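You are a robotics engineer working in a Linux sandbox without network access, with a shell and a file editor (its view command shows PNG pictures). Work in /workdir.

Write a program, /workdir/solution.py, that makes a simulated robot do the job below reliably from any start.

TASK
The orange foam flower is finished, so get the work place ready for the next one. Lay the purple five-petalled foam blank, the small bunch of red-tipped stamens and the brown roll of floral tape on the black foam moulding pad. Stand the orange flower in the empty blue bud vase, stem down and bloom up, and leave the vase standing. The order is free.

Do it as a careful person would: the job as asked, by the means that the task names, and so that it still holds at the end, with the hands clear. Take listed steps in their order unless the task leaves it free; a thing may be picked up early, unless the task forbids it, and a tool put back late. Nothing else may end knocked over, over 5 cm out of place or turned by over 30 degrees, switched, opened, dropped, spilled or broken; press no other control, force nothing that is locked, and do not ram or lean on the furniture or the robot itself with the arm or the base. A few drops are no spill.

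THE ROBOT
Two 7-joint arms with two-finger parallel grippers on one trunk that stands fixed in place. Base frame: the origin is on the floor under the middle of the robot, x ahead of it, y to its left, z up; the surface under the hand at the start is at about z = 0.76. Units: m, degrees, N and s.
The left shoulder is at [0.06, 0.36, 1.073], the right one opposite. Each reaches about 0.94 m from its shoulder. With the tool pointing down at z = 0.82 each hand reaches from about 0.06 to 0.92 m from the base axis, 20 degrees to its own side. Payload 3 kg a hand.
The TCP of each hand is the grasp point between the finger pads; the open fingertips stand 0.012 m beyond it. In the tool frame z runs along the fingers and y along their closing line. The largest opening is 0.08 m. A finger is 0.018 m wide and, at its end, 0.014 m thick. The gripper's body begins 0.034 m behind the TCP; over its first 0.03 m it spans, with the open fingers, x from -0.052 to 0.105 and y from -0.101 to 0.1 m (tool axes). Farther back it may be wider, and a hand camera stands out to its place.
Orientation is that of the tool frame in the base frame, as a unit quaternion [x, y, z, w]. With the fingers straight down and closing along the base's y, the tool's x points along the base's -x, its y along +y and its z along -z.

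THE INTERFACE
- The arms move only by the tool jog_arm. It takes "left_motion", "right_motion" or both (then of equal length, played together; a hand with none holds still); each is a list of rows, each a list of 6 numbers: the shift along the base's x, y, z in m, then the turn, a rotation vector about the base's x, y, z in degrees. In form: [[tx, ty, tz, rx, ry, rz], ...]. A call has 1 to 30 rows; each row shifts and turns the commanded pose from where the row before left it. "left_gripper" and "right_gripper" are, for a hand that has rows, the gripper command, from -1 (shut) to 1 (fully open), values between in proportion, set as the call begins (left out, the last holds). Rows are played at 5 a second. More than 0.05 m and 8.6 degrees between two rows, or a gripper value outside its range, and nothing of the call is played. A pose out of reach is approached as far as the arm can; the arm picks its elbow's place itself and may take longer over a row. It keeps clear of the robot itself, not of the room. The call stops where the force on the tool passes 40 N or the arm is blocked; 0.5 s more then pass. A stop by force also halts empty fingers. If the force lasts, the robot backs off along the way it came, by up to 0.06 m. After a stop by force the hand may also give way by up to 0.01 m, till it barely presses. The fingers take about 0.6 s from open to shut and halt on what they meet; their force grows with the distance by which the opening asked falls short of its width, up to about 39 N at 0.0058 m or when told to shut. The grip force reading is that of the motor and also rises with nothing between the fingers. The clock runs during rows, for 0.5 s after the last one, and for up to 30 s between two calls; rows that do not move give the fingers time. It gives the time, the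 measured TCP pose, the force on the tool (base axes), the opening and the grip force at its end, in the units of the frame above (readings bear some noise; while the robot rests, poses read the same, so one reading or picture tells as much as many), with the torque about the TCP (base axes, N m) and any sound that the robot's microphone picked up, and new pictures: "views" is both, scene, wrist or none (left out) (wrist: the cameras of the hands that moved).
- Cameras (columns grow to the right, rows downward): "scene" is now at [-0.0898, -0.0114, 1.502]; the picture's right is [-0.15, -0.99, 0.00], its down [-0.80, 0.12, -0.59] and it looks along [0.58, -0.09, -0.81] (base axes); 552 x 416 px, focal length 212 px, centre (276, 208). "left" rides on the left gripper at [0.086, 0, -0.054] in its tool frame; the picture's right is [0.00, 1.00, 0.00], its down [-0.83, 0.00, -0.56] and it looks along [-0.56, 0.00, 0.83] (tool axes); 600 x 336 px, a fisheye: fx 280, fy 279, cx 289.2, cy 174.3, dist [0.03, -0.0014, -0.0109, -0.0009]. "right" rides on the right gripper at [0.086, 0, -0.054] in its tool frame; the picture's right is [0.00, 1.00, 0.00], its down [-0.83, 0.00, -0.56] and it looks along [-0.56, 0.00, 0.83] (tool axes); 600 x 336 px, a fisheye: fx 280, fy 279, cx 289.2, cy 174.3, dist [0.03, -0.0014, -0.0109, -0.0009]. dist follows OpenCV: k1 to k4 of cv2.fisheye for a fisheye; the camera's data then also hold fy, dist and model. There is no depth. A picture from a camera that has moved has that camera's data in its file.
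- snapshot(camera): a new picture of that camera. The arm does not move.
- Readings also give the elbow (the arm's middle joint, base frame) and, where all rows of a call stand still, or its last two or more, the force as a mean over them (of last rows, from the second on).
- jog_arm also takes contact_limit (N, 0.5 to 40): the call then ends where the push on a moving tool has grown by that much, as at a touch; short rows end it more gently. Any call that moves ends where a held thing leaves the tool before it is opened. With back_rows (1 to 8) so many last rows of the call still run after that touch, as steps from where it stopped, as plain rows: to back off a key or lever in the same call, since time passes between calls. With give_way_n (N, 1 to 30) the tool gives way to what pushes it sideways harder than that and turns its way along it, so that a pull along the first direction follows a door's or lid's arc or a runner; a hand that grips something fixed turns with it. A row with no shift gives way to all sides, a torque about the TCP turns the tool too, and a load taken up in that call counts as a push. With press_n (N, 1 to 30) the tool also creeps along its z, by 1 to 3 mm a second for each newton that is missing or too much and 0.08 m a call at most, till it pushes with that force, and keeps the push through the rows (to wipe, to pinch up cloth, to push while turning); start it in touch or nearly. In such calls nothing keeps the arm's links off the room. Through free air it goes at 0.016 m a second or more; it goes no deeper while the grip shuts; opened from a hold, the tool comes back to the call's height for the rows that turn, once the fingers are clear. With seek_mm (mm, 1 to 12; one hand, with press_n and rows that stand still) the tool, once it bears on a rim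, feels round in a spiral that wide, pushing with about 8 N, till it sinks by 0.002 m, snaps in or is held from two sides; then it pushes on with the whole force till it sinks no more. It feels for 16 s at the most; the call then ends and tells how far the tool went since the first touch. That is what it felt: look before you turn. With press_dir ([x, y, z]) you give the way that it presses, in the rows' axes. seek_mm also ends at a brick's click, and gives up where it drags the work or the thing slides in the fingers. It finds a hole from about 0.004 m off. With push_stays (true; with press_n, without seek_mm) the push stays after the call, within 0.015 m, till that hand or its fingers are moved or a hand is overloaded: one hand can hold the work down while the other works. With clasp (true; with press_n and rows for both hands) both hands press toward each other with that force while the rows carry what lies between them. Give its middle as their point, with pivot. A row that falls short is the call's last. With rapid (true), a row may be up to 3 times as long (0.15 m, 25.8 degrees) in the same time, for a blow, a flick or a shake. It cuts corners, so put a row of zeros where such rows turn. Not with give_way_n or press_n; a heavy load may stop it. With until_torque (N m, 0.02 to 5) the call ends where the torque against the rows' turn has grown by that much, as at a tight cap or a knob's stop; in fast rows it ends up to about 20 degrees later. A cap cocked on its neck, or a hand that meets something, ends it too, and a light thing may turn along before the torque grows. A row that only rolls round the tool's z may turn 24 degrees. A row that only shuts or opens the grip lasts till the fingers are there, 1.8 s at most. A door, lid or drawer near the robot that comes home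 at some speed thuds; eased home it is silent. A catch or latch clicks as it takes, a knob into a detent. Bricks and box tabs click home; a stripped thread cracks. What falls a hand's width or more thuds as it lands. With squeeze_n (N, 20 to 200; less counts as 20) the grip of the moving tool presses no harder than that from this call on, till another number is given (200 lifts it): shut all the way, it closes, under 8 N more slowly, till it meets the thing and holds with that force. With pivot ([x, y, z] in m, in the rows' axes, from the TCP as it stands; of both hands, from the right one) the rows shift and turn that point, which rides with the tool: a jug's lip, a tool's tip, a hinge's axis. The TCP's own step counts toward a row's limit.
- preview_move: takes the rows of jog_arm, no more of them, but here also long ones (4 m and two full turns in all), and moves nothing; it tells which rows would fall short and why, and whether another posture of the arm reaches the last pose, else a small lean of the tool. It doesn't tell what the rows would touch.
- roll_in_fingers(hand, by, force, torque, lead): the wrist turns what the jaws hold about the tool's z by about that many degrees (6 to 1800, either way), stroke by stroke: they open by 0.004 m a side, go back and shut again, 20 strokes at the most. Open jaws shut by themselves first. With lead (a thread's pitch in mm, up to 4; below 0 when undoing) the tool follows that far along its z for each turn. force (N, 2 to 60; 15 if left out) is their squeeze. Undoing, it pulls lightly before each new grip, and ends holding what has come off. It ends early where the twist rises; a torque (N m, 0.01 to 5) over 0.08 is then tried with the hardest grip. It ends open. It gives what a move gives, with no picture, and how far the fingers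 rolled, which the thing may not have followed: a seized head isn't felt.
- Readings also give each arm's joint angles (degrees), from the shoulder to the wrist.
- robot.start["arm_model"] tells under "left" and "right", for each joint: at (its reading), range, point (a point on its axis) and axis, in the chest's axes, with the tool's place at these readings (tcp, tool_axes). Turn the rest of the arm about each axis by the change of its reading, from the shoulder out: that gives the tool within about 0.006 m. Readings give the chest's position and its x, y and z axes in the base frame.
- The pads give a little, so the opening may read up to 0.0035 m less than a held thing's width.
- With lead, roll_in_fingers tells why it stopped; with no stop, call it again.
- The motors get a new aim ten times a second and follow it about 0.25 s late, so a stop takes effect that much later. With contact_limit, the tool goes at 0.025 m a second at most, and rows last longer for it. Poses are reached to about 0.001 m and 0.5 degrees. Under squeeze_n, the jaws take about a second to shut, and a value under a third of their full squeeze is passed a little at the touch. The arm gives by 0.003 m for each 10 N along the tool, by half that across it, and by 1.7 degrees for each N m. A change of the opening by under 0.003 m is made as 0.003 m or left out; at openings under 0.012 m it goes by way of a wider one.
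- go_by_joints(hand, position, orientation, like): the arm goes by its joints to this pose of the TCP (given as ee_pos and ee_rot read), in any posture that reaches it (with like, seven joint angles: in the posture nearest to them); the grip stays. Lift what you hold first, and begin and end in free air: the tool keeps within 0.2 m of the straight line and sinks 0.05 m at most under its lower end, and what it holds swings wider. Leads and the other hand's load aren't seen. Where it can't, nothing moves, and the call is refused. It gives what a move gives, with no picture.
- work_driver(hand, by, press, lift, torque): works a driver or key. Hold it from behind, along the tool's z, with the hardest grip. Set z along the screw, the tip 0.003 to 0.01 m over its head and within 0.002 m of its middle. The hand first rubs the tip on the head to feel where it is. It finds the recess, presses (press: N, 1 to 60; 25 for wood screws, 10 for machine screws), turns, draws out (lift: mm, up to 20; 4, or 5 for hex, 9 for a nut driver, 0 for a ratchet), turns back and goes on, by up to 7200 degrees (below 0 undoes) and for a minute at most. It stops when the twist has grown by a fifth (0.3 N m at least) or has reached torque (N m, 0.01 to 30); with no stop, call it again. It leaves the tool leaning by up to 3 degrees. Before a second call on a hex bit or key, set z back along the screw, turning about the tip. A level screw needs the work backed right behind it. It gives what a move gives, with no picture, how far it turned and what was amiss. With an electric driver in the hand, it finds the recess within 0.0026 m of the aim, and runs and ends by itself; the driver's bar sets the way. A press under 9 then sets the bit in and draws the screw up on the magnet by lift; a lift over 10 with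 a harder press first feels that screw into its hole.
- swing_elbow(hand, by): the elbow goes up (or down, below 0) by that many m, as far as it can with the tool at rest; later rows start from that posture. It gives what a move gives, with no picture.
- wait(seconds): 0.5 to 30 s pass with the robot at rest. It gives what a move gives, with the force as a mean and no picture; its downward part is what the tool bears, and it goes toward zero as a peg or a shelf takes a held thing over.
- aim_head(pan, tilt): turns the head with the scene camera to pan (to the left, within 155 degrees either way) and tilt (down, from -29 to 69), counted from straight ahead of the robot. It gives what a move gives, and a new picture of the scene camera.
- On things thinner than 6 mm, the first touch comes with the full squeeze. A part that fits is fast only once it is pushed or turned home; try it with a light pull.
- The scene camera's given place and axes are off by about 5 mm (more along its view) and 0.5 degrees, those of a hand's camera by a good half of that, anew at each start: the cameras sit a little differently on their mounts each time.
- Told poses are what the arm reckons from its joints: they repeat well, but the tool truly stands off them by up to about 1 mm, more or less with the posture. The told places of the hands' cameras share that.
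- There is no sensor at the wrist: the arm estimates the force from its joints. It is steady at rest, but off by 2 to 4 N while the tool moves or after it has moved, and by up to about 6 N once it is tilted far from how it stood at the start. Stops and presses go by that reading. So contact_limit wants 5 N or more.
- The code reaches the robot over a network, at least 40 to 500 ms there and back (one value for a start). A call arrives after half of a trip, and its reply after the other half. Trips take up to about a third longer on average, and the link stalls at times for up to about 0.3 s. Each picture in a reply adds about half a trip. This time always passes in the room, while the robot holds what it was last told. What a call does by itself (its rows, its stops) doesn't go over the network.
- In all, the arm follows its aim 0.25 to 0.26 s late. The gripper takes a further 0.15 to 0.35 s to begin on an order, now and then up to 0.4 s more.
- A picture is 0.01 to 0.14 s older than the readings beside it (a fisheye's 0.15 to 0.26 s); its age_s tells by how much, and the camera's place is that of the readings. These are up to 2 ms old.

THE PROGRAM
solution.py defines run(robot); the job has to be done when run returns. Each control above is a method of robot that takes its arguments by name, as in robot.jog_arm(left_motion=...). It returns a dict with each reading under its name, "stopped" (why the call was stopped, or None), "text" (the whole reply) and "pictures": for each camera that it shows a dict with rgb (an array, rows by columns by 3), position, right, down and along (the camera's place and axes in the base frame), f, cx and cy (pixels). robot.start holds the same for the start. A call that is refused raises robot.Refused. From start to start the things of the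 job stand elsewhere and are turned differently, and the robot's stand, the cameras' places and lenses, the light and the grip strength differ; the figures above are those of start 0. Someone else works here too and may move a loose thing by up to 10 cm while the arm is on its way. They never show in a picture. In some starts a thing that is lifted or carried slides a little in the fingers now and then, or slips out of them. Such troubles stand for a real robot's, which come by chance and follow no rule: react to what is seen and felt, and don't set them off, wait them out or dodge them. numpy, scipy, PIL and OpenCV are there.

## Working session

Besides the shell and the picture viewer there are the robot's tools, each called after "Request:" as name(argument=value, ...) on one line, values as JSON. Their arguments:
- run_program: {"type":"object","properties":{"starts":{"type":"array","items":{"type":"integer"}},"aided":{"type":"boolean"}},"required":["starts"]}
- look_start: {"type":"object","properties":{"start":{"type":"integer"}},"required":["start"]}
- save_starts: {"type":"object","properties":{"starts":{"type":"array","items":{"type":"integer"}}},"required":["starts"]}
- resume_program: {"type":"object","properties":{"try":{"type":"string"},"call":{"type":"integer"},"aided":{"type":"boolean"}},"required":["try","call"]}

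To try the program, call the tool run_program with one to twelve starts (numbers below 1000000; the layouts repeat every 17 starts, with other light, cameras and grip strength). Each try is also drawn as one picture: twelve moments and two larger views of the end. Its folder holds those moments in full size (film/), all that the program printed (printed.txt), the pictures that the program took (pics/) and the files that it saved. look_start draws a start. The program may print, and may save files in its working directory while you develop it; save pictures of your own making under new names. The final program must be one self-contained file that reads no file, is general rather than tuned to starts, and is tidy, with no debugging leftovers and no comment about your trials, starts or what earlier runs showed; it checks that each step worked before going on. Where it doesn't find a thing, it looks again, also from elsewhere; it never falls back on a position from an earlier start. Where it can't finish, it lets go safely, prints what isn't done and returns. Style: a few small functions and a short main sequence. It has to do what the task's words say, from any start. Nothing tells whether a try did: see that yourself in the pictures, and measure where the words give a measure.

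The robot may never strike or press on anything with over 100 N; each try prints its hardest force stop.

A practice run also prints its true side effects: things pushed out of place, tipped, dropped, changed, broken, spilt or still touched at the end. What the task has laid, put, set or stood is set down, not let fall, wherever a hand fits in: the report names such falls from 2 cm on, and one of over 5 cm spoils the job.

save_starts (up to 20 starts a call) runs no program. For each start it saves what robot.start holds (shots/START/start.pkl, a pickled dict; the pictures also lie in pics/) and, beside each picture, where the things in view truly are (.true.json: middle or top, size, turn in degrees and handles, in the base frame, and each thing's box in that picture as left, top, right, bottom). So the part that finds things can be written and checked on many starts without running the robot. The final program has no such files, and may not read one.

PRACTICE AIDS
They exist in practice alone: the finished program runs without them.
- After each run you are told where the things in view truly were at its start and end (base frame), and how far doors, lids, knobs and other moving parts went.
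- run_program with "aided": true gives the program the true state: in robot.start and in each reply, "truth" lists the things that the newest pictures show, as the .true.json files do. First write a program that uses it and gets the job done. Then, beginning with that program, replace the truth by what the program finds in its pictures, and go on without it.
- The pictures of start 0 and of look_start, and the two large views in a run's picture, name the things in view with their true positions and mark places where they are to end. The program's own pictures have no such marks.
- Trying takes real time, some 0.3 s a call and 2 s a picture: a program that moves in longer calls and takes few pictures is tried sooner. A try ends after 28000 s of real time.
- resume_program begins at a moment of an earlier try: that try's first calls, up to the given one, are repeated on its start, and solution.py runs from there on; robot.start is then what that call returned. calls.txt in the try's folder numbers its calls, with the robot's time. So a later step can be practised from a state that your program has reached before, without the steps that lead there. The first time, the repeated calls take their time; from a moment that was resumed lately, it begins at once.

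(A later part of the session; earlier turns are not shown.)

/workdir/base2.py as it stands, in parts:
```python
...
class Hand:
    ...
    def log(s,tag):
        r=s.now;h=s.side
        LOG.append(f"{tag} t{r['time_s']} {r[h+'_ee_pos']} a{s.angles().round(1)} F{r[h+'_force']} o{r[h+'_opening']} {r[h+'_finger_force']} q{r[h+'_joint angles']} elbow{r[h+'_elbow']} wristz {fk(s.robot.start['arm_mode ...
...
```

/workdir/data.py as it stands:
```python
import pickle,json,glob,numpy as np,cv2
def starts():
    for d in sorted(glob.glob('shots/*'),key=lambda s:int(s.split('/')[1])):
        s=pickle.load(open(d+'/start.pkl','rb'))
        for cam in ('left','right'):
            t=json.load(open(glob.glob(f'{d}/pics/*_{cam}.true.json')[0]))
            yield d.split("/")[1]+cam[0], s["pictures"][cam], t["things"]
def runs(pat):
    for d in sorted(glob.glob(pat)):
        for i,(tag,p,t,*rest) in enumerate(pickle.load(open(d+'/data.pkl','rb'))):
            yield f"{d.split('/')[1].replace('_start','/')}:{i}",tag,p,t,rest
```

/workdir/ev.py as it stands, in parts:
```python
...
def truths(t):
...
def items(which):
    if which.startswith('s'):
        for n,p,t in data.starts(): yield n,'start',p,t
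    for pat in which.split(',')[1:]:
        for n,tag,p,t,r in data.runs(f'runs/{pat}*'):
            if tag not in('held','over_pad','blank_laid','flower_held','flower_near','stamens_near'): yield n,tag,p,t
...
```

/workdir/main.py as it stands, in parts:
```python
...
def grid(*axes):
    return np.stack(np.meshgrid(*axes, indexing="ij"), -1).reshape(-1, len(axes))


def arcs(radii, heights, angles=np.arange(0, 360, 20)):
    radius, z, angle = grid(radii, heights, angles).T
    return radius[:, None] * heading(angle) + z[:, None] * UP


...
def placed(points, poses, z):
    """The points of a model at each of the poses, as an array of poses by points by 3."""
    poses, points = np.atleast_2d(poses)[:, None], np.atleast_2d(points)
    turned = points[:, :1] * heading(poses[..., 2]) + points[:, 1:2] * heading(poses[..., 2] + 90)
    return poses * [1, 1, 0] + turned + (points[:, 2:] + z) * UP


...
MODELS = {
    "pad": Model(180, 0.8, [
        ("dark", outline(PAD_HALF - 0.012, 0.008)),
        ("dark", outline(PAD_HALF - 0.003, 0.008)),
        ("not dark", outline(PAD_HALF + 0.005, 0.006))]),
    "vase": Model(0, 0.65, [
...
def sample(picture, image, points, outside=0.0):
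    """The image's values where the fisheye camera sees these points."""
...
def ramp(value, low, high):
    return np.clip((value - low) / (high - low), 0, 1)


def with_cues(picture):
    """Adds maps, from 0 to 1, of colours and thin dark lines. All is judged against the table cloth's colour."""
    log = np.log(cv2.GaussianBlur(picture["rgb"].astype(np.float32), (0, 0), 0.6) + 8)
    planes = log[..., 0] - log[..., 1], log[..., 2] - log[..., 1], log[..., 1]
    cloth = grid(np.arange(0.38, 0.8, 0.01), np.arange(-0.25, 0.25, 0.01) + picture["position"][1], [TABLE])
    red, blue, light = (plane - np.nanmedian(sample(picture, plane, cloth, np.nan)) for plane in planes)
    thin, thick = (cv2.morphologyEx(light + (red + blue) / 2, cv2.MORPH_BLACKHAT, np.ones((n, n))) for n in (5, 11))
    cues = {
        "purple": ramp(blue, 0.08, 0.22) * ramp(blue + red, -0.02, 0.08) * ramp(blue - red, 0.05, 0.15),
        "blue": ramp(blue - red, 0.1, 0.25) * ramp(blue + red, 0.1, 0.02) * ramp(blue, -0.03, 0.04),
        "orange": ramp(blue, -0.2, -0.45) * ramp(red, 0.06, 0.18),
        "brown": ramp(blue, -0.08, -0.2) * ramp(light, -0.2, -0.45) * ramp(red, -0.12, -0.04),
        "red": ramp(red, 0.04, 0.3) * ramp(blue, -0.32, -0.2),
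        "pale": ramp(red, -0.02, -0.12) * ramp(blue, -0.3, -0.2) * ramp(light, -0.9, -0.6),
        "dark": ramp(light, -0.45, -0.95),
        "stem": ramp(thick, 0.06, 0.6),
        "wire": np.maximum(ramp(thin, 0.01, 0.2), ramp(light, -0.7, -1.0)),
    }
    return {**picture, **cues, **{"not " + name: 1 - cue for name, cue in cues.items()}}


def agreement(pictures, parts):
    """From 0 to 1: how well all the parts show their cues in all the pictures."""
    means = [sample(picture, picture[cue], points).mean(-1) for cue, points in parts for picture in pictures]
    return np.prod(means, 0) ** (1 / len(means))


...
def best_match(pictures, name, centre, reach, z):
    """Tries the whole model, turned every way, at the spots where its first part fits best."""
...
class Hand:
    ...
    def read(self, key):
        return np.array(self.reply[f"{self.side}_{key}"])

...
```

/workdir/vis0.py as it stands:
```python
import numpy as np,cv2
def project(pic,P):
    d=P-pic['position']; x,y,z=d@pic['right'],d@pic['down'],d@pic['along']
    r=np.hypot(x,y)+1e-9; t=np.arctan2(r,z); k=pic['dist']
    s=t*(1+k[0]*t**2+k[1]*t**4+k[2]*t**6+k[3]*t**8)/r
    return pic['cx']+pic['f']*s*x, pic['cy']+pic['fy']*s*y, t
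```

```bash
cd /workdir && ls shots | wc -l && cat > mm.py <<'E'
import data,cv2,numpy as np
ims=[]
for n,p,t in data.starts():
    if int(n[:-1])>=40 and n[-1]=='r':
        im=cv2.resize(p['rgb'][::-1,::-1,::-1],None,fx=.36,fy=.36,interpolation=cv2.INTER_AREA); cv2.putText(im,n,(3,im.shape[0]-4),0,0.4,(255,255,255),1); ims.append(im)
cv2.imwrite('v/a.png',np.vstack([np.hstack(ims[i:i+5]) for i in range(0,40,5)]))
E
python3 mm.py; nproc; python3 ev.py s flower,tape,stamens,blank,pad,vase
```

```text
57
2
flower n 37 score min/p10/med [0.9  0.92 0.96] err mean [ 0.25  0.04 -0.5 ] sd [2.91 3.19 0.33] max [7.89 6.64 1.4 ] t 0.21
  low: [('75l', 'start', 0.9), ('12l', 'start', 0.91), ('51l', 'start', 0.92)]  missed: []
  false: [('59r', 'start', 0.74, [0.67, -0.5, 100.16]), ('48r', 'start', 0.66, [0.62, -0.46, 97.32]), ('66l', 'start', 0.62, [0.84, 0.32, -141.28]), ('49l', 'start', 0.55, [0.57, 0.05, 117.31]), ('73r', 'start', 0.51, [0.68, -0.5, -180.94])]
tape roll n 14 score min/p10/med [0.83 0.88 0.92] err mean [-1.54  0.28  0.  ] sd [2.18 2.84 0.  ] max [4.95 7.77 0.  ] t 0.20
  low: [('60r', 'start', 0.83), ('62r', 'start', 0.88), ('75r', 'start', 0.89)]  missed: []
  false: [('43r', 'start', 0.71, [0.7, -0.51, 0.0]), ('0r', 'start', 0.62, [0.7, -0.41, 0.0]), ('73r', 'start', 0.62, [0.7, -0.52, 0.0]), ('70r', 'start', 0.62, [0.81, 0.07, 0.0]), ('56r', 'start', 0.62, [0.7, -0.51, 0.0])]
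stamens n 27 score min/p10/med [0.64 0.75 0.85] err mean [-0.72  0.11  1.95] sd [2.46 2.32 0.75] max [6.76 5.77 3.81] t 0.14
  low: [('62r', 'start', 0.64), ('71r', 'start', 0.73), ('47r', 'start', 0.74)]  missed: []
  false: [('49l', 'start', 0.69, [0.83, 0.3, -178.03]), ('13l', 'start', 0.69, [0.84, 0.26, 118.93]), ('65l', 'start', 0.68, [0.73, 0.37, -63.26]), ('79l', 'start', 0.68, [0.83, 0.27, -62.72]), ('54l', 'start', 0.68, [0.78, 0.32, -62.84])]
purple blank n 42 score min/p10/med [0.64 0.98 1.  ] err mean [-1.25 -0.61  8.23] sd [2.39 2.39 1.03] max [ 6.    5.99 10.51] t 0.06
  low: [('73r', 'start', 0.64), ('13r', 'start', 0.73), ('12r', 'start', 0.86)]  missed: [('59r', 'start', 0.0)]
  false: [('16r', 'start', 0.8, [0.47, -0.2, -27.48]), ('66r', 'start', 0.74, [0.84, -0.38, 18.22]), ('70r', 'start', 0.72, [0.91, -0.23, 16.52]), ('15r', 'start', 0.63, [0.84, -0.36, -36.47]), ('67r', 'start', 0.58, [0.86, -0.41, 7.21])]
pad n 20 score min/p10/med [0.93 0.94 0.97] err mean [-2.53 -1.66  0.24] sd [2.46 3.06 0.3 ] max [8.18 5.88 0.72] t 0.16
  low: [('72r', 'start', 0.93), ('42r', 'start', 0.93), ('66r', 'start', 0.94)]  missed: []
  false: [('68l', 'start', 0.76, [0.78, 0.02, -83.16]), ('11l', 'start', 0.74, [0.8, -0.12, 5.24]), ('44l', 'start', 0.72, [0.88, 0.39, 1.62]), ('3l', 'start', 0.72, [0.92, 0.31, -90.54]), ('2l', 'start', 0.72, [0.98, 0.59, 32.31])]
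vase n 16 score min/p10/med [0.78 0.8  0.88] err mean [ 1.13 -2.18  0.  ] sd [3.74 3.14 0.  ] max [8.   8.13 0.  ] t 0.04
  low: [('62l', 'start', 0.78), ('13l', 'start', 0.79), ('2l', 'start', 0.8)]  missed: []
  false: [('42l', 'start', 0.74, [0.73, 0.07, 0.0]), ('76r', 'start', 0.73, [0.73, 0.03, 0.0]), ('75l', 'start', 0.73, [0.8, 0.09, 0.0]), ('8l', 'start', 0.67, [0.73, 0.07, 0.0]), ('55r', 'start', 0.65, [0.7, 0.16, 0.0])]
```

View /workdir/v/a.png

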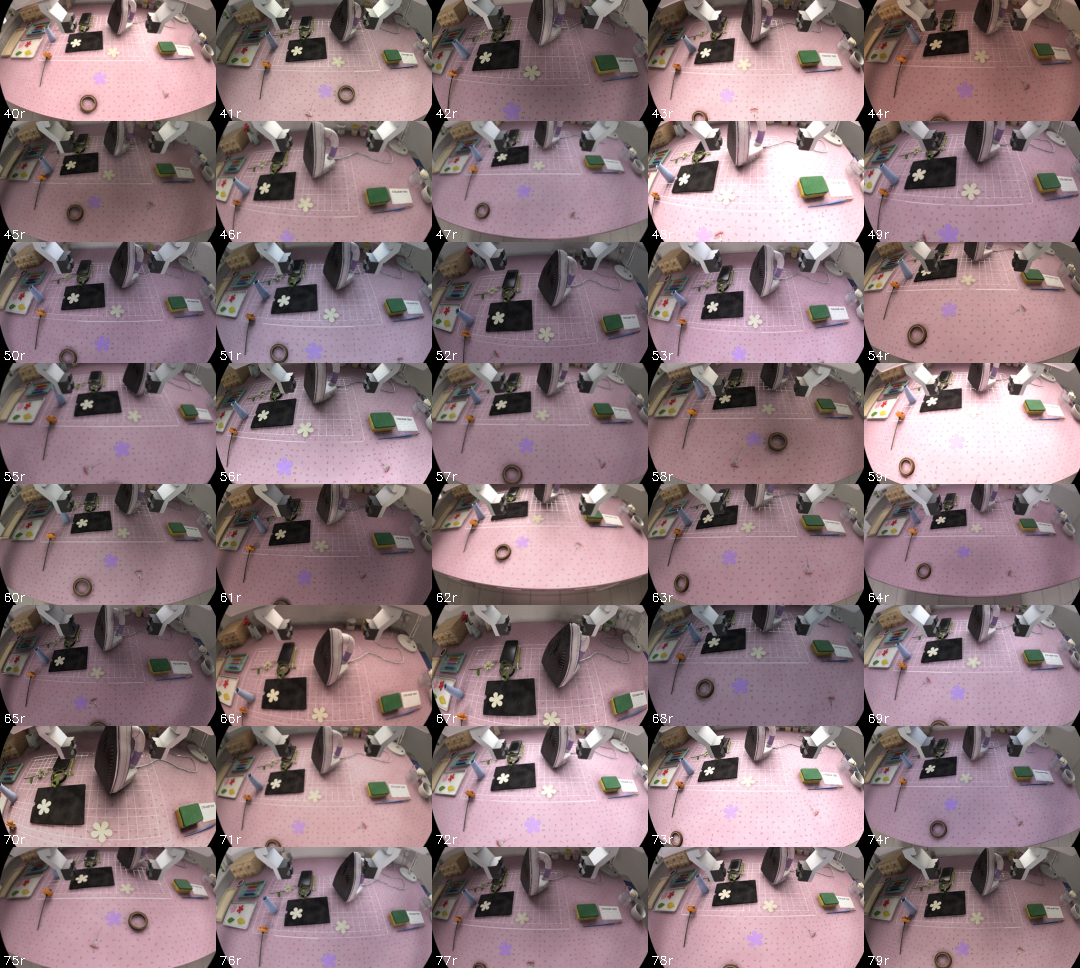

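```bash
cd /workdir && cat > mm.py <<'E'
import pickle,cv2,numpy as np
rows=[]
for n in (59,48,73):
    s=pickle.load(open(f'shots/{n}/start.pkl','rb'))['pictures']
    rows.append(np.hstack([s['right']['rgb'][::-1,::-1,::-1],s['left']['rgb'][::-1,::-1,::-1],cv2.resize(s['scene']['rgb'][:,:,::-1],(446,336))]))
cv2.imwrite('v/a.png',np.vstack(rows))
import data,ev,main as M
from vis0 import project
for n,p,t in data.starts():
    T=ev.truths(t)
    if 'purple blank' not in T: continue
    c=T['purple blank']; u,v,_=project(p,np.array([[c[0],c[1],.76]]))
    if not(20<u[0]<580 and 20<v[0]<250): continue
    f=lambda r:np.array([np.median(M.sample(p,p['rgb'][...,k].astype(float),M.placed(M.arcs(r,[0]),c,.76)[0],np.nan)) for k in range(3)])
    a,b=f([.003,.007]),f([.04,.045])
    if b.max()>225: print(n,a.round(),b.round(),np.log((a+8)/(b+8)).round(2))
E
python3 mm.py
```

```text
0r [227. 175. 246.] [244. 195. 200.] [-0.07 -0.11  0.2 ]
2l [231. 178. 238.] [246. 199. 201.] [-0.06 -0.1   0.16]
12l [241. 206. 228.] [242. 222. 219.] [-0.   -0.07  0.04]
12r [249. 199. 255.] [255. 224. 234.] [-0.02 -0.11  0.08]
13l [219. 179. 252.] [237. 197. 214.] [-0.07 -0.09  0.16]
13r [222. 193. 255.] [239. 215. 237.] [-0.07 -0.11  0.07]
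14l [244. 188. 254.] [254. 209. 225.] [-0.04 -0.1   0.12]
40l [226. 177. 254.] [243. 196. 211.] [-0.07 -0.1   0.18]
40r [242. 184. 251.] [255. 207. 212.] [-0.05 -0.11  0.16]
41l [237. 197. 254.] [254. 218. 234.] [-0.07 -0.1   0.08]
43l [255. 228. 255.] [255. 242. 244.] [ 0.   -0.06  0.04]
43r [248. 201. 253.] [255. 221. 223.] [-0.03 -0.09  0.12]
48l [238. 187. 255.] [251. 205. 214.] [-0.05 -0.09  0.17]
51l [206. 180. 255.] [224. 201. 234.] [-0.08 -0.1   0.08]
59l [247. 213. 255.] [253. 229. 244.] [-0.02 -0.07  0.04]
59r [255. 236. 255.] [255. 254. 255.] [-0.   -0.07  0.  ]
62l [244. 188. 254.] [254. 207. 208.] [-0.04 -0.09  0.2 ]
62r [231. 181. 246.] [250. 209. 213.] [-0.08 -0.13  0.14]
70l [235. 189. 232.] [242. 208. 204.] [-0.03 -0.09  0.12]
71l [230. 185. 254.] [248. 206. 218.] [-0.07 -0.11  0.15]
72r [225. 183. 255.] [240. 203. 220.] [-0.07 -0.1   0.14]
73r [242. 198. 254.] [254. 219. 232.] [-0.05 -0.1   0.09]
78l [214. 166. 237.] [230. 185. 192.] [-0.07 -0.11  0.2 ]
78r [213. 165. 238.] [230. 186. 196.] [-0.07 -0.11  0.19]
```

View /workdir/v/a.png

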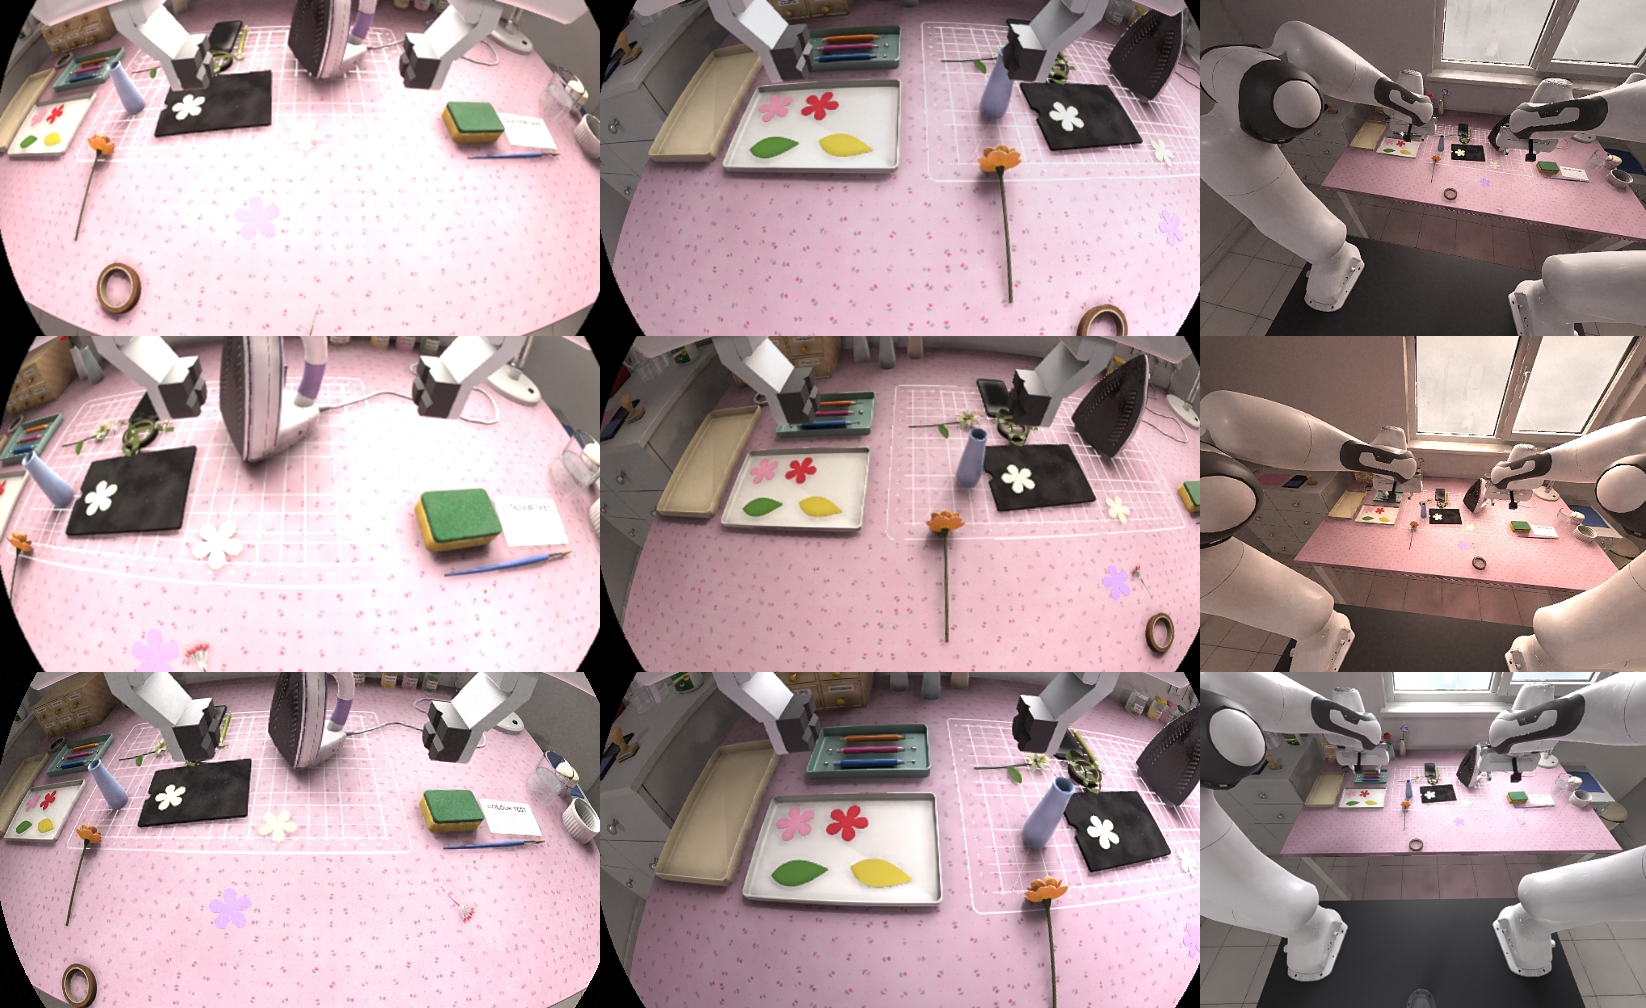

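```bash
cd /workdir && cat > ev2.py <<'E'
# usage: ev2.py which names gainTarget(0 = as is)
import data,numpy as np,cv2,time,sys
import main as M, ev
from vis0 import project
np.set_printoptions(precision=2,suppress=True,linewidth=200)
def expose(p,target):
    if not target: return p
    cloth=M.grid(np.arange(0.38,0.8,0.01),np.arange(-0.25,0.25,0.01)+p['position'][1],[.76])
    g=np.nanpercentile(M.sample(p,p['rgb'][...,1].astype(float),cloth,np.nan),75)
    if g>target: return p
    if p['rgb'][...,0].astype(float).mean()>215: return p
    return {**p,'rgb':np.clip(p['rgb']*(target/g),0,255).astype(np.uint8)}
if __name__=='__main__':
  res={}
  for n,tag,p,t in ev.items(sys.argv[1]):
    T=ev.truths(t); p=M.with_cues(expose(p,float(sys.argv[3])))
    for name in sys.argv[2].split(','):
        name={'blank':'purple blank','tape':'tape roll'}.get(name,name)
        cx=p['position'][0]+0.1 if name not in('pad','vase') else 0.75
        vis=False;e=None
        if name in T:
            pts=np.vstack([M.placed(x,T[name][None],0.76)[0] for _,x in M.MODELS[name].parts]); u,v,_=project(p,pts)
            vis=(np.hypot(u-290,v-174)<270).all() and v.min()>0 and v.max()<240 and abs(T[name][1]-p['position'][1])<0.2 and abs(T[name][0]-cx)<0.2
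        q,s=M.best_match([p],name,(cx,p['position'][1]),0.22,0.76)
        if name in T:
            e=(q-T[name])*[1000,1000,1]; sp=M.MODELS[name].period or 1; e[2]=(e[2]+sp/2)%sp-sp/2
        ok=name in T and np.hypot(*e[:2])<15
        res.setdefault(name,[]).append((n,tag,vis,ok,float(s),e,q,name in T))
  for name,r in res.items():
    g=[x for x in r if x[2] and x[3]]; E=np.array([x[5] for x in g]); S=np.array([x[4] for x in g])
    print(name,'n',len(g),'score min/p10/med',np.percentile(S,[0,10,50]),'err mean',E.mean(0),'sd',E.std(0),'max',abs(E).max(0))
    ms=[(x[0],round(x[4],2)) for x in r if x[2] and not x[3]]
    print('  low:',[(x[0],round(x[4],2)) for x in sorted(g,key=lambda x:x[4])[:4]],' missed:',len(ms),ms[:6])
    print('  false:',[(x[0],round(x[4],2),x[6].round(2).tolist()) for x in sorted([x for x in r if not x[3] and x[7]],key=lambda x:-x[4])[:4]])
E
(python3 ev2.py s,006,012 flower,tape,stamens,blank,pad,vase 250 > o1.txt &
python3 ev2.py s,006,012 flower,tape,stamens,blank,pad,vase 225 > o2.txt; wait); cat o1.txt; echo; cat o2.txt
```

```text
flower n 46 score min/p10/med [0.65 0.72 0.94] err mean [-0.79 -0.12 -0.56] sd [4.73 2.85 0.51] max [14.16  6.68  1.72]
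  low: [('42l', 0.65), ('58l', 0.65), ('15l', 0.66), ('006/15:2', 0.7)]  missed: 1 [('44l', 0.69)]
  false: [('012/24:15', 0.82, [0.73, -0.5, 106.78]), ('62r', 0.79, [0.73, -0.54, -181.1]), ('54r', 0.78, [0.68, -0.51, 105.12]), ('3r', 0.75, [0.67, -0.49, 101.85])]
tape roll n 40 score min/p10/med [0.76 0.81 0.89] err mean [-1.84 -0.68  0.  ] sd [2.07 2.21 0.  ] max [6.22 5.19 0.  ]
  low: [('006/7:9', 0.76), ('006/7:8', 0.77), ('74r', 0.77), ('012/19:14', 0.8)]  missed: 0 []
  false: [('66r', 0.79, [0.76, -0.09, 0.0]), ('006/2:20', 0.75, [0.81, 0.07, 0.0]), ('006/2:10', 0.75, [0.82, 0.07, 0.0]), ('006/2:15', 0.75, [0.82, 0.07, 0.0])]
stamens n 45 score min/p10/med [0.33 0.45 0.56] err mean [-0.55 -0.7  -5.11] sd [ 2.57  3.17 37.02] max [  6.75  11.29 179.59]
  low: [('7r', 0.33), ('012/19:3', 0.38), ('47r', 0.41), ('012/19:21', 0.44)]  missed: 7 [('1r', 0.59), ('52r', 0.64), ('54r', 0.19), ('71r', 0.24), ('006/15:2', 0.52), ('006/15:11', 0.57)]
  false: [('012/24:5', 0.72, [0.77, -0.15, 133.19]), ('012/24:9', 0.69, [0.77, -0.15, 114.31]), ('49l', 0.65, [0.83, 0.3, -170.23]), ('006/7:1', 0.65, [0.94, 0.26, -36.28])]
purple blank n 12 score min/p10/med [0.02 0.04 0.29] err mean [-0.78 -0.57  6.67] sd [2.05 5.34 7.38] max [ 4.15 13.9  16.79]
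  low: [('006/7:16', 0.02), ('61r', 0.04), ('54r', 0.04), ('006/2:8', 0.05)]  missed: 54 [('0r', 0.48), ('3r', 0.05), ('5r', 0.0), ('6r', 0.0), ('7r', 0.37), ('8r', 0.02)]
  false: [('012/19:30', 0.68, [0.72, 0.29, -27.84]), ('78l', 0.65, [0.8, 0.08, -8.7]), ('49l', 0.6, [0.62, 0.03, 15.27]), ('006/15:11', 0.56, [0.62, 0.07, 7.09])]
pad n 68 score min/p10/med [0.83 0.95 0.97] err mean [-2.07 -1.58 -0.2 ] sd [2.   2.75 1.79] max [ 8.4   9.83 10.33]
  low: [('012/19:39', 0.83), ('012/19:40', 0.87), ('42r', 0.92), ('72r', 0.93)]  missed: 0 []
  false: [('68l', 0.76, [0.78, 0.02, -83.18]), ('006/7:0', 0.75, [0.83, -0.07, -82.13]), ('11l', 0.74, [0.8, -0.12, 5.32]), ('44l', 0.73, [0.87, 0.39, 1.36])]
vase n 25 score min/p10/med [0.31 0.38 0.49] err mean [8.25 3.95 0.  ] sd [3.67 5.44 0.  ] max [13.13 11.45  0.  ]
  low: [('40l', 0.31), ('11l', 0.37), ('006/7:1', 0.37), ('012/32:19', 0.39)]  missed: 25 [('2l', 0.28), ('15l', 0.26), ('45l', 0.5), ('49l', 0.32), ('50l', 0.35), ('62l', 0.26)]
  false: [('8l', 0.73, [0.73, 0.07, 0.0]), ('69l', 0.68, [0.73, 0.13, 0.0]), ('0l', 0.68, [0.79, 0.13, 0.0]), ('67l', 0.66, [0.65, 0.12, 0.0])]

flower n 46 score min/p10/med [0.66 0.75 0.95] err mean [-0.45 -0.11 -0.53] sd [3.74 2.86 0.54] max [12.39  6.25  1.55]
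  low: [('58l', 0.66), ('42l', 0.69), ('15l', 0.7), ('1l', 0.73)]  missed: 1 [('44l', 0.72)]
  false: [('59r', 0.74, [0.67, -0.5, 100.16]), ('44l', 0.72, [0.6, 0.13, 0.32]), ('54r', 0.71, [0.68, -0.51, 104.87]), ('012/24:15', 0.69, [0.73, -0.5, 106.38])]
tape roll n 40 score min/p10/med [0.82 0.87 0.92] err mean [-1.75 -0.79  0.  ] sd [1.87 2.26 0.  ] max [5.57 7.77 0.  ]
  low: [('012/19:14', 0.82), ('012/19:4', 0.83), ('60r', 0.84), ('006/7:8', 0.85)]  missed: 0 []
  false: [('66r', 0.75, [0.76, -0.08, 0.0]), ('006/15:5', 0.71, [0.77, -0.08, 0.0]), ('43r', 0.71, [0.7, -0.51, 0.0]), ('006/15:1', 0.7, [0.76, -0.08, 0.0])]
stamens n 51 score min/p10/med [0.47 0.61 0.73] err mean [-0.81 -0.53 -4.83] sd [ 2.48  2.91 34.77] max [  6.68  11.08 179.53]
  low: [('44r', 0.47), ('71r', 0.5), ('006/15:2', 0.56), ('62r', 0.57)]  missed: 1 [('1r', 0.56)]
  false: [('49l', 0.68, [0.83, 0.3, -180.51]), ('13l', 0.67, [0.84, 0.26, 119.45]), ('66l', 0.67, [0.83, 0.33, 176.25]), ('65l', 0.66, [0.73, 0.37, -59.9])]
purple blank n 54 score min/p10/med [0.03 0.28 0.66] err mean [-2.03 -1.05  8.6 ] sd [2.3  2.66 2.4 ] max [ 8.81  8.74 17.73]
  low: [('53r', 0.03), ('51r', 0.08), ('012/19:25', 0.25), ('55r', 0.26)]  missed: 12 [('14r', 0.5), ('50r', 0.11), ('56r', 0.39), ('59r', 0.0), ('65r', 0.44), ('68r', 0.17)]
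  false: [('15r', 0.63, [0.84, -0.36, -37.74]), ('012/19:16', 0.6, [0.51, -0.07, -28.06]), ('012/19:7', 0.6, [0.5, -0.07, -26.59]), ('70r', 0.58, [0.91, -0.22, -19.57])]
pad n 68 score min/p10/med [0.83 0.95 0.97] err mean [-2.06 -1.59 -0.19] sd [1.99 2.75 1.8 ] max [ 8.4   9.83 10.33]
  low: [('012/19:39', 0.83), ('012/19:40', 0.87), ('42r', 0.93), ('72r', 0.93)]  missed: 0 []
  false: [('68l', 0.76, [0.78, 0.02, -83.18]), ('006/7:0', 0.75, [0.83, -0.07, -82.13]), ('11l', 0.74, [0.8, -0.12, 5.32]), ('44l', 0.73, [0.87, 0.39, 1.43])]
vase n 43 score min/p10/med [0.46 0.66 0.78] err mean [ 0.99 -0.56  0.  ] sd [4.33 3.55 0.  ] max [14.05  9.73  0.  ]
  low: [('15l', 0.46), ('006/2:1', 0.48), ('006/15:6', 0.61), ('006/15:7', 0.61)]  missed: 7 [('62l', 0.52), ('006/15:0', 0.44), ('006/15:1', 0.56), ('006/2:6', 0.57), ('006/2:7', 0.56), ('012/19:32', 0.52)]
  false: [('77l', 0.81, [0.74, 0.04, 0.0]), ('75l', 0.71, [0.8, 0.09, 0.0]), ('012/24:18', 0.7, [0.81, 0.07, 0.0]), ('006/15:8', 0.7, [0.6, 0.04, 0.0])]
```

```bash
cd /workdir && python3 - <<'E'
import re
s=open('main.py').read()
a=s.index('def with_cues'); b=s.index('def agreement')
new='''def against_cloth(rgb):
    """Redness, blueness and lightness as log ratios to the pink table cloth. A glaring channel counts as the cloth's."""
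    log, glaring = np.log(rgb + 8), rgb > 250
    red, blue, light = log[..., 0] - log[..., 1], log[..., 2] - log[..., 1], log[..., 1]
    pink = np.abs(red + blue - 0.3) < 0.14
    bright = light > np.percentile(light, 70) - 0.5
    cloth = pink & bright & ~glaring.any(-1)
    red, blue = red - np.median(red[cloth]), blue - np.median(blue[cloth])
    return (np.where(glaring[..., 0], np.maximum(red, 0), red), np.where(glaring[..., 2], np.maximum(blue, 0), blue),
            light - np.median(light[bright]))


def with_cues(picture):
    """Adds maps, from 0 to 1, of colours and thin dark lines."""
    rgb = cv2.GaussianBlur(picture["rgb"].astype(np.float32), (0, 0), 0.6)
    red, blue, light = against_cloth(rgb)
    thin, thick = (cv2.morphologyEx(np.log(rgb.mean(-1) + 8), cv2.MORPH_BLACKHAT, np.ones((n, n))) for n in (5, 11))
    green = picture["rgb"][..., 1]
    lacks_green = cv2.medianBlur(np.ascontiguousarray(green), 121) - rgb[..., 1]
    cues = {
        "purple": np.maximum(ramp(blue, 0.08, 0.22) * ramp(blue + red, -0.02, 0.08) * ramp(blue - red, 0.05, 0.15),
                             ramp(rgb[..., 2], 244, 252) * ramp(lacks_green, 4, 14)),
        "blue": ramp(blue - red, 0.1, 0.25) * ramp(blue + red, 0.1, 0.02) * ramp(blue, -0.03, 0.04),
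        "orange": ramp(blue, -0.2, -0.45) * ramp(red, 0.06, 0.18),
        "brown": ramp(blue, -0.08, -0.2) * ramp(light, -0.2, -0.45) * ramp(red, -0.12, -0.04),
        "red": ramp(red, 0.04, 0.3) * ramp(blue, -0.32, -0.2),
        "pale": ramp(red, -0.02, -0.12) * ramp(blue, -0.3, -0.2) * ramp(light, -0.9, -0.6),
        "dark": ramp(light, -0.45, -0.95),
        "stem": ramp(thick, 0.06, 0.6),
        "wire": np.maximum(ramp(thin, 0.01, 0.2), ramp(light, -0.7, -1.0)),
    }
    return {**picture, **cues, **{"not " + name: 1 - cue for name, cue in cues.items()}}


'''
open('main_v1.py','w').write(s)
open('main.py','w').write(s[:a]+new+s[b:])
E
cat > e3.sh <<'E'
(python3 ev2.py s,006,012 $1 250 > o1.txt &
python3 ev2.py s,006,012 $1 225 > o2.txt; python3 ev2.py s,006,012 $1 0 > o3.txt; wait); cat o1.txt; echo; cat o2.txt; echo; cat o3.txt
E
sh e3.sh flower,tape,stamens,blank,vase
```

```text
flower n 45 score min/p10/med [0.48 0.56 0.78] err mean [-0.58 -0.03 -0.5 ] sd [5.45 3.26 0.51] max [12.48  7.35  1.57]
  low: [('6l', 0.48), ('15l', 0.5), ('74l', 0.52), ('77l', 0.54)]  missed: 2 [('44l', 0.48), ('006/15:2', 0.45)]
  false: [('006/7:1', 0.67, [0.99, 0.25, -178.31]), ('012/19:26', 0.65, [0.59, 0.16, 123.74]), ('16l', 0.6, [0.79, 0.28, -15.6]), ('66l', 0.6, [0.84, 0.32, -141.17])]
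tape roll n 40 score min/p10/med [0.82 0.87 0.92] err mean [-1.81 -0.82  0.  ] sd [1.88 2.25 0.  ] max [5.57 7.77 0.  ]
  low: [('60r', 0.82), ('006/7:8', 0.84), ('012/19:14', 0.85), ('006/7:9', 0.86)]  missed: 0 []
  false: [('43r', 0.68, [0.7, -0.51, 0.0]), ('56r', 0.62, [0.7, -0.51, 0.0]), ('48r', 0.6, [0.65, -0.47, 0.0]), ('63r', 0.6, [0.7, -0.42, 0.0])]
stamens n 46 score min/p10/med [0.38 0.54 0.69] err mean [-1.2  -0.7   1.19] sd [ 2.73  3.28 36.78] max [  7.69  12.91 176.27]
  low: [('62r', 0.38), ('14r', 0.4), ('006/2:9', 0.45), ('006/15:8', 0.48)]  missed: 6 [('1r', 0.4), ('79r', 0.38), ('006/15:2', 0.46), ('012/24:4', 0.56), ('012/24:7', 0.69), ('012/24:11', 0.62)]
  false: [('43l', 0.71, [0.78, 0.32, -61.66]), ('78l', 0.7, [0.78, 0.37, -58.26]), ('56l', 0.7, [0.75, 0.29, 149.65]), ('79l', 0.7, [0.83, 0.27, -62.72])]
purple blank n 66 score min/p10/med [0.88 0.99 1.  ] err mean [-1.28 -1.07  7.44] sd [2.15 2.38 2.6 ] max [ 6.51  6.07 16.67]
  low: [('012/19:38', 0.88), ('006/15:9', 0.95), ('012/19:6', 0.98), ('59r', 0.98)]  missed: 0 []
  false: [('012/19:13', 0.83, [0.51, -0.07, -23.93]), ('012/19:3', 0.83, [0.51, -0.07, -25.75]), ('012/19:7', 0.82, [0.51, -0.07, -24.55]), ('012/19:21', 0.82, [0.51, -0.07, -25.82])]
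vase n 49 score min/p10/med [0.4  0.63 0.85] err mean [-1.   -0.85  0.  ] sd [3.48 4.41 0.  ] max [ 9.38 12.1   0.  ]
  low: [('006/15:1', 0.4), ('15l', 0.41), ('50l', 0.51), ('006/15:6', 0.59)]  missed: 1 [('006/15:0', 0.32)]
  false: [('77l', 0.86, [0.75, 0.03, 0.0]), ('012/24:18', 0.77, [0.81, 0.07, 0.0]), ('75l', 0.75, [0.8, 0.09, 0.0]), ('012/32:3', 0.72, [0.58, 0.02, 0.0])]

flower n 47 score min/p10/med [0.57 0.62 0.9 ] err mean [-1.08  0.08 -0.46] sd [5.28 3.02 0.58] max [14.27  6.68  1.75]
  low: [('006/15:2', 0.57), ('44l', 0.58), ('15l', 0.59), ('42l', 0.61)]  missed: 0 []
  false: [('006/7:1', 0.67, [0.99, 0.25, -178.33]), ('012/19:26', 0.65, [0.59, 0.16, 123.74]), ('66l', 0.61, [0.84, 0.32, -141.19]), ('16l', 0.6, [0.79, 0.27, -17.93])]
tape roll n 40 score min/p10/med [0.82 0.87 0.92] err mean [-1.82 -0.84  0.  ] sd [1.87 2.22 0.  ] max [5.57 7.77 0.  ]
  low: [('60r', 0.82), ('012/19:14', 0.85), ('006/7:8', 0.86), ('012/19:4', 0.87)]  missed: 0 []
  false: [('43r', 0.68, [0.7, -0.51, 0.0]), ('56r', 0.62, [0.7, -0.51, 0.0]), ('63r', 0.6, [0.7, -0.42, 0.0]), ('48r', 0.6, [0.65, -0.47, 0.0])]
stamens n 51 score min/p10/med [0.63 0.7  0.8 ] err mean [-1.1  -0.68 -5.05] sd [ 2.41  3.21 34.09] max [  6.87  13.16 174.91]
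  low: [('62r', 0.63), ('006/15:8', 0.67), ('1r', 0.69), ('47r', 0.69)]  missed: 1 [('006/15:2', 0.61)]
  false: [('43l', 0.7, [0.78, 0.32, -62.52]), ('78l', 0.7, [0.78, 0.37, -58.25]), ('56l', 0.7, [0.78, 0.32, -58.64]), ('65l', 0.69, [0.73, 0.37, -58.75])]
purple blank n 66 score min/p10/med [0.88 0.99 1.  ] err mean [-0.96 -1.14  8.18] sd [2.18 2.3  1.53] max [ 6.64  5.59 11.65]
  low: [('012/19:38', 0.88), ('73r', 0.96), ('012/19:15', 0.98), ('43r', 0.98)]  missed: 0 []
  false: [('70r', 0.78, [0.91, -0.23, 16.97]), ('66r', 0.75, [0.84, -0.38, 20.15]), ('012/19:13', 0.75, [0.51, -0.07, -25.58]), ('012/19:21', 0.75, [0.51, -0.07, -25.7])]
vase n 50 score min/p10/med [0.58 0.74 0.88] err mean [-0.66 -0.41  0.  ] sd [3.16 3.05 0.  ] max [6.84 8.54 0.  ]
  low: [('50l', 0.58), ('15l', 0.62), ('006/15:0', 0.63), ('006/15:7', 0.72)]  missed: 0 []
  false: [('012/24:8', 0.81, [0.81, 0.07, 0.0]), ('012/24:18', 0.76, [0.81, 0.07, 0.0]), ('42l', 0.75, [0.73, 0.07, 0.0]), ('75l', 0.74, [0.8, 0.09, 0.0])]

flower n 47 score min/p10/med [0.89 0.91 0.94] err mean [-0.09 -0.12 -0.59] sd [2.76 2.93 0.39] max [7.89 6.7  1.45]
  low: [('75l', 0.89), ('51l', 0.9), ('64l', 0.9), ('12l', 0.91)]  missed: 0 []
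  false: [('006/7:1', 0.66, [0.99, 0.25, -178.18]), ('012/19:26', 0.65, [0.59, 0.16, 123.74]), ('66l', 0.61, [0.84, 0.32, -141.17]), ('012/32:9', 0.59, [0.57, 0.08, -153.48])]
tape roll n 40 score min/p10/med [0.81 0.86 0.91] err mean [-1.84 -0.82  0.  ] sd [1.87 2.24 0.  ] max [5.57 7.77 0.  ]
  low: [('60r', 0.81), ('006/7:8', 0.85), ('012/19:14', 0.85), ('006/7:9', 0.86)]  missed: 0 []
  false: [('43r', 0.68, [0.7, -0.51, 0.0]), ('56r', 0.62, [0.7, -0.51, 0.0]), ('48r', 0.6, [0.65, -0.47, 0.0]), ('73r', 0.6, [0.7, -0.52, 0.0])]
stamens n 52 score min/p10/med [0.65 0.78 0.86] err mean [-0.97 -0.67 -4.81] sd [ 2.4   3.05 34.51] max [  6.72  12.56 177.77]
  low: [('62r', 0.65), ('71r', 0.74), ('012/19:13', 0.75), ('47r', 0.75)]  missed: 0 []
  false: [('54l', 0.69, [0.78, 0.32, -62.84]), ('65l', 0.69, [0.73, 0.37, -63.14]), ('79l', 0.69, [0.83, 0.27, -62.72]), ('78l', 0.69, [0.78, 0.36, -58.75])]
purple blank n 66 score min/p10/med [0.81 0.97 1.  ] err mean [-0.94 -1.06  8.25] sd [2.18 2.28 1.11] max [ 5.98  5.59 11.65]
  low: [('012/19:37', 0.81), ('012/19:38', 0.88), ('43r', 0.93), ('012/19:11', 0.93)]  missed: 0 []
  false: [('16r', 0.79, [0.47, -0.2, -27.17]), ('70r', 0.77, [0.91, -0.23, 29.45]), ('66r', 0.74, [0.84, -0.38, 19.74]), ('012/19:3', 0.73, [0.51, -0.07, -26.65])]
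vase n 50 score min/p10/med [0.79 0.84 0.91] err mean [-0.21 -0.18  0.  ] sd [3.1  2.81 0.  ] max [8.56 8.13 0.  ]
  low: [('13l', 0.79), ('62l', 0.79), ('11l', 0.8), ('2l', 0.81)]  missed: 0 []
  false: [('012/24:8', 0.8, [0.81, 0.07, 0.0]), ('012/24:18', 0.75, [0.81, 0.07, 0.0]), ('006/15:16', 0.75, [0.58, 0.02, 0.0]), ('42l', 0.74, [0.73, 0.07, 0.0])]
```

```bash
cd /workdir && cat > cue.py <<'E'
# cue.py cue[,cue] target ids...   -> picture + cue map
import sys,cv2,numpy as np,ev,ev2,main as M
rows=[];ids=sys.argv[3:]
got={n:p for n,tag,p,t in ev.items('s,006,012,015,016,017,018,019,02') if n in ids}
for n in ids:
    p=M.with_cues(ev2.expose(got[n],float(sys.argv[2])))
    rows.append(np.hstack([p['rgb'][::-1,::-1,::-1]]+[np.repeat((p[c][::-1,::-1,None]*255).astype(np.uint8),3,2) for c in sys.argv[1].split(',')]))
cv2.imwrite('v/a.png',np.vstack(rows))
E
python3 cue.py blue 0 012/24:8 012/24:18 006/15:16 42l
```

```text
(no output)
```

View /workdir/v/a.png

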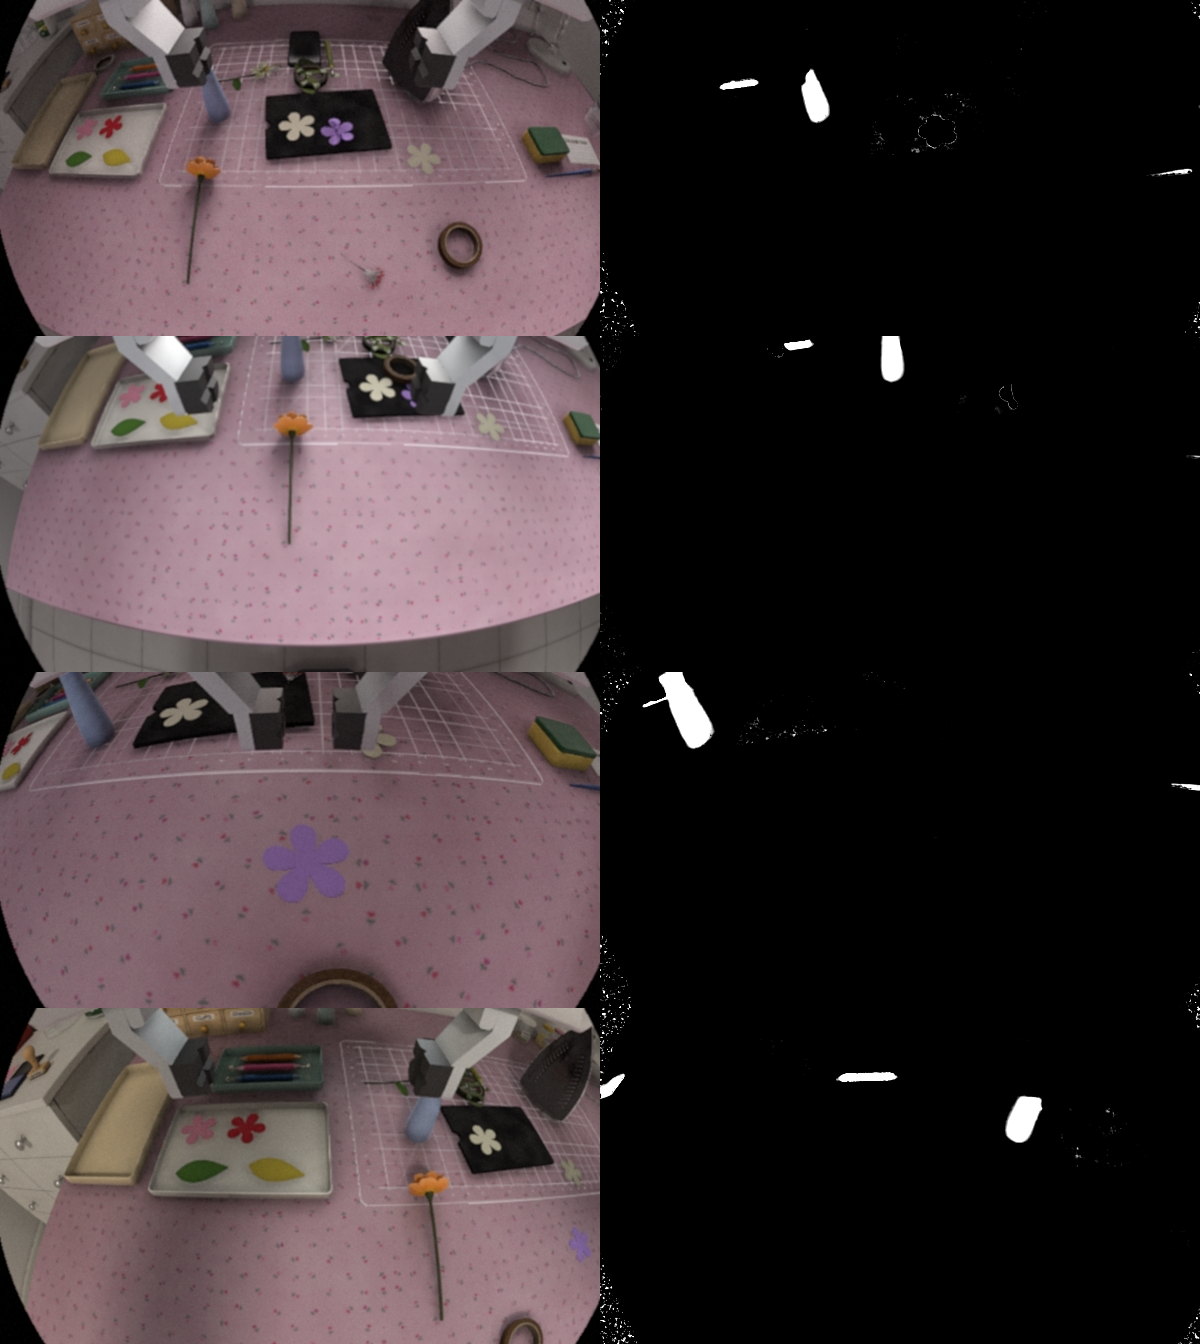

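```bash
cd /workdir && cat > cue2.py <<'E'
# cue2.py thing cue[,cue] target ids...   -> zoomed crop + cue maps
import sys,cv2,numpy as np,ev,ev2,main as M
from vis0 import project
rows=[];ids=sys.argv[4:]
got={n:(p,t) for n,tag,p,t in ev.items('s,006,012') if n in ids}
for n in ids:
    p=M.with_cues(ev2.expose(got[n][0],float(sys.argv[3]))); c=ev.truths(got[n][1])[sys.argv[1]]
    u,v,_=project(p,np.array([[c[0],c[1],.76+(0.05 if sys.argv[1]=='vase' else 0)]])); u,v=int(u[0])+40,int(v[0])+40
    ims=[p['rgb'][:,:,::-1]]+[np.repeat((p[c][...,None]*255).astype(np.uint8),3,2) for c in sys.argv[2].split(',')]
    rows.append(np.vstack([cv2.resize(np.pad(im,((40,40),(40,40),(0,0)))[v-40:v+40,u-40:u+40][::-1,::-1],None,fx=2.2,fy=2.2,interpolation=cv2.INTER_CUBIC) for im in ims]))
cv2.imwrite('v/a.png',np.hstack(rows))
E
python3 cue2.py stamens red,pale,wire 250 62r 14r 006/2:9 006/15:8 012/19:22 012/19:21 012/24:4 48r; cp v/a.png v/b.png; python3 cue2.py vase blue,purple 250 006/15:1 15l 50l 006/15:6 006/15:0 48r 59r 59l; python3 -c "
import cv2,numpy as np
cv2.imwrite('v/a.png',np.vstack([cv2.imread('v/b.png'),cv2.imread('v/a.png')]))"
```

```text
(no output)
```

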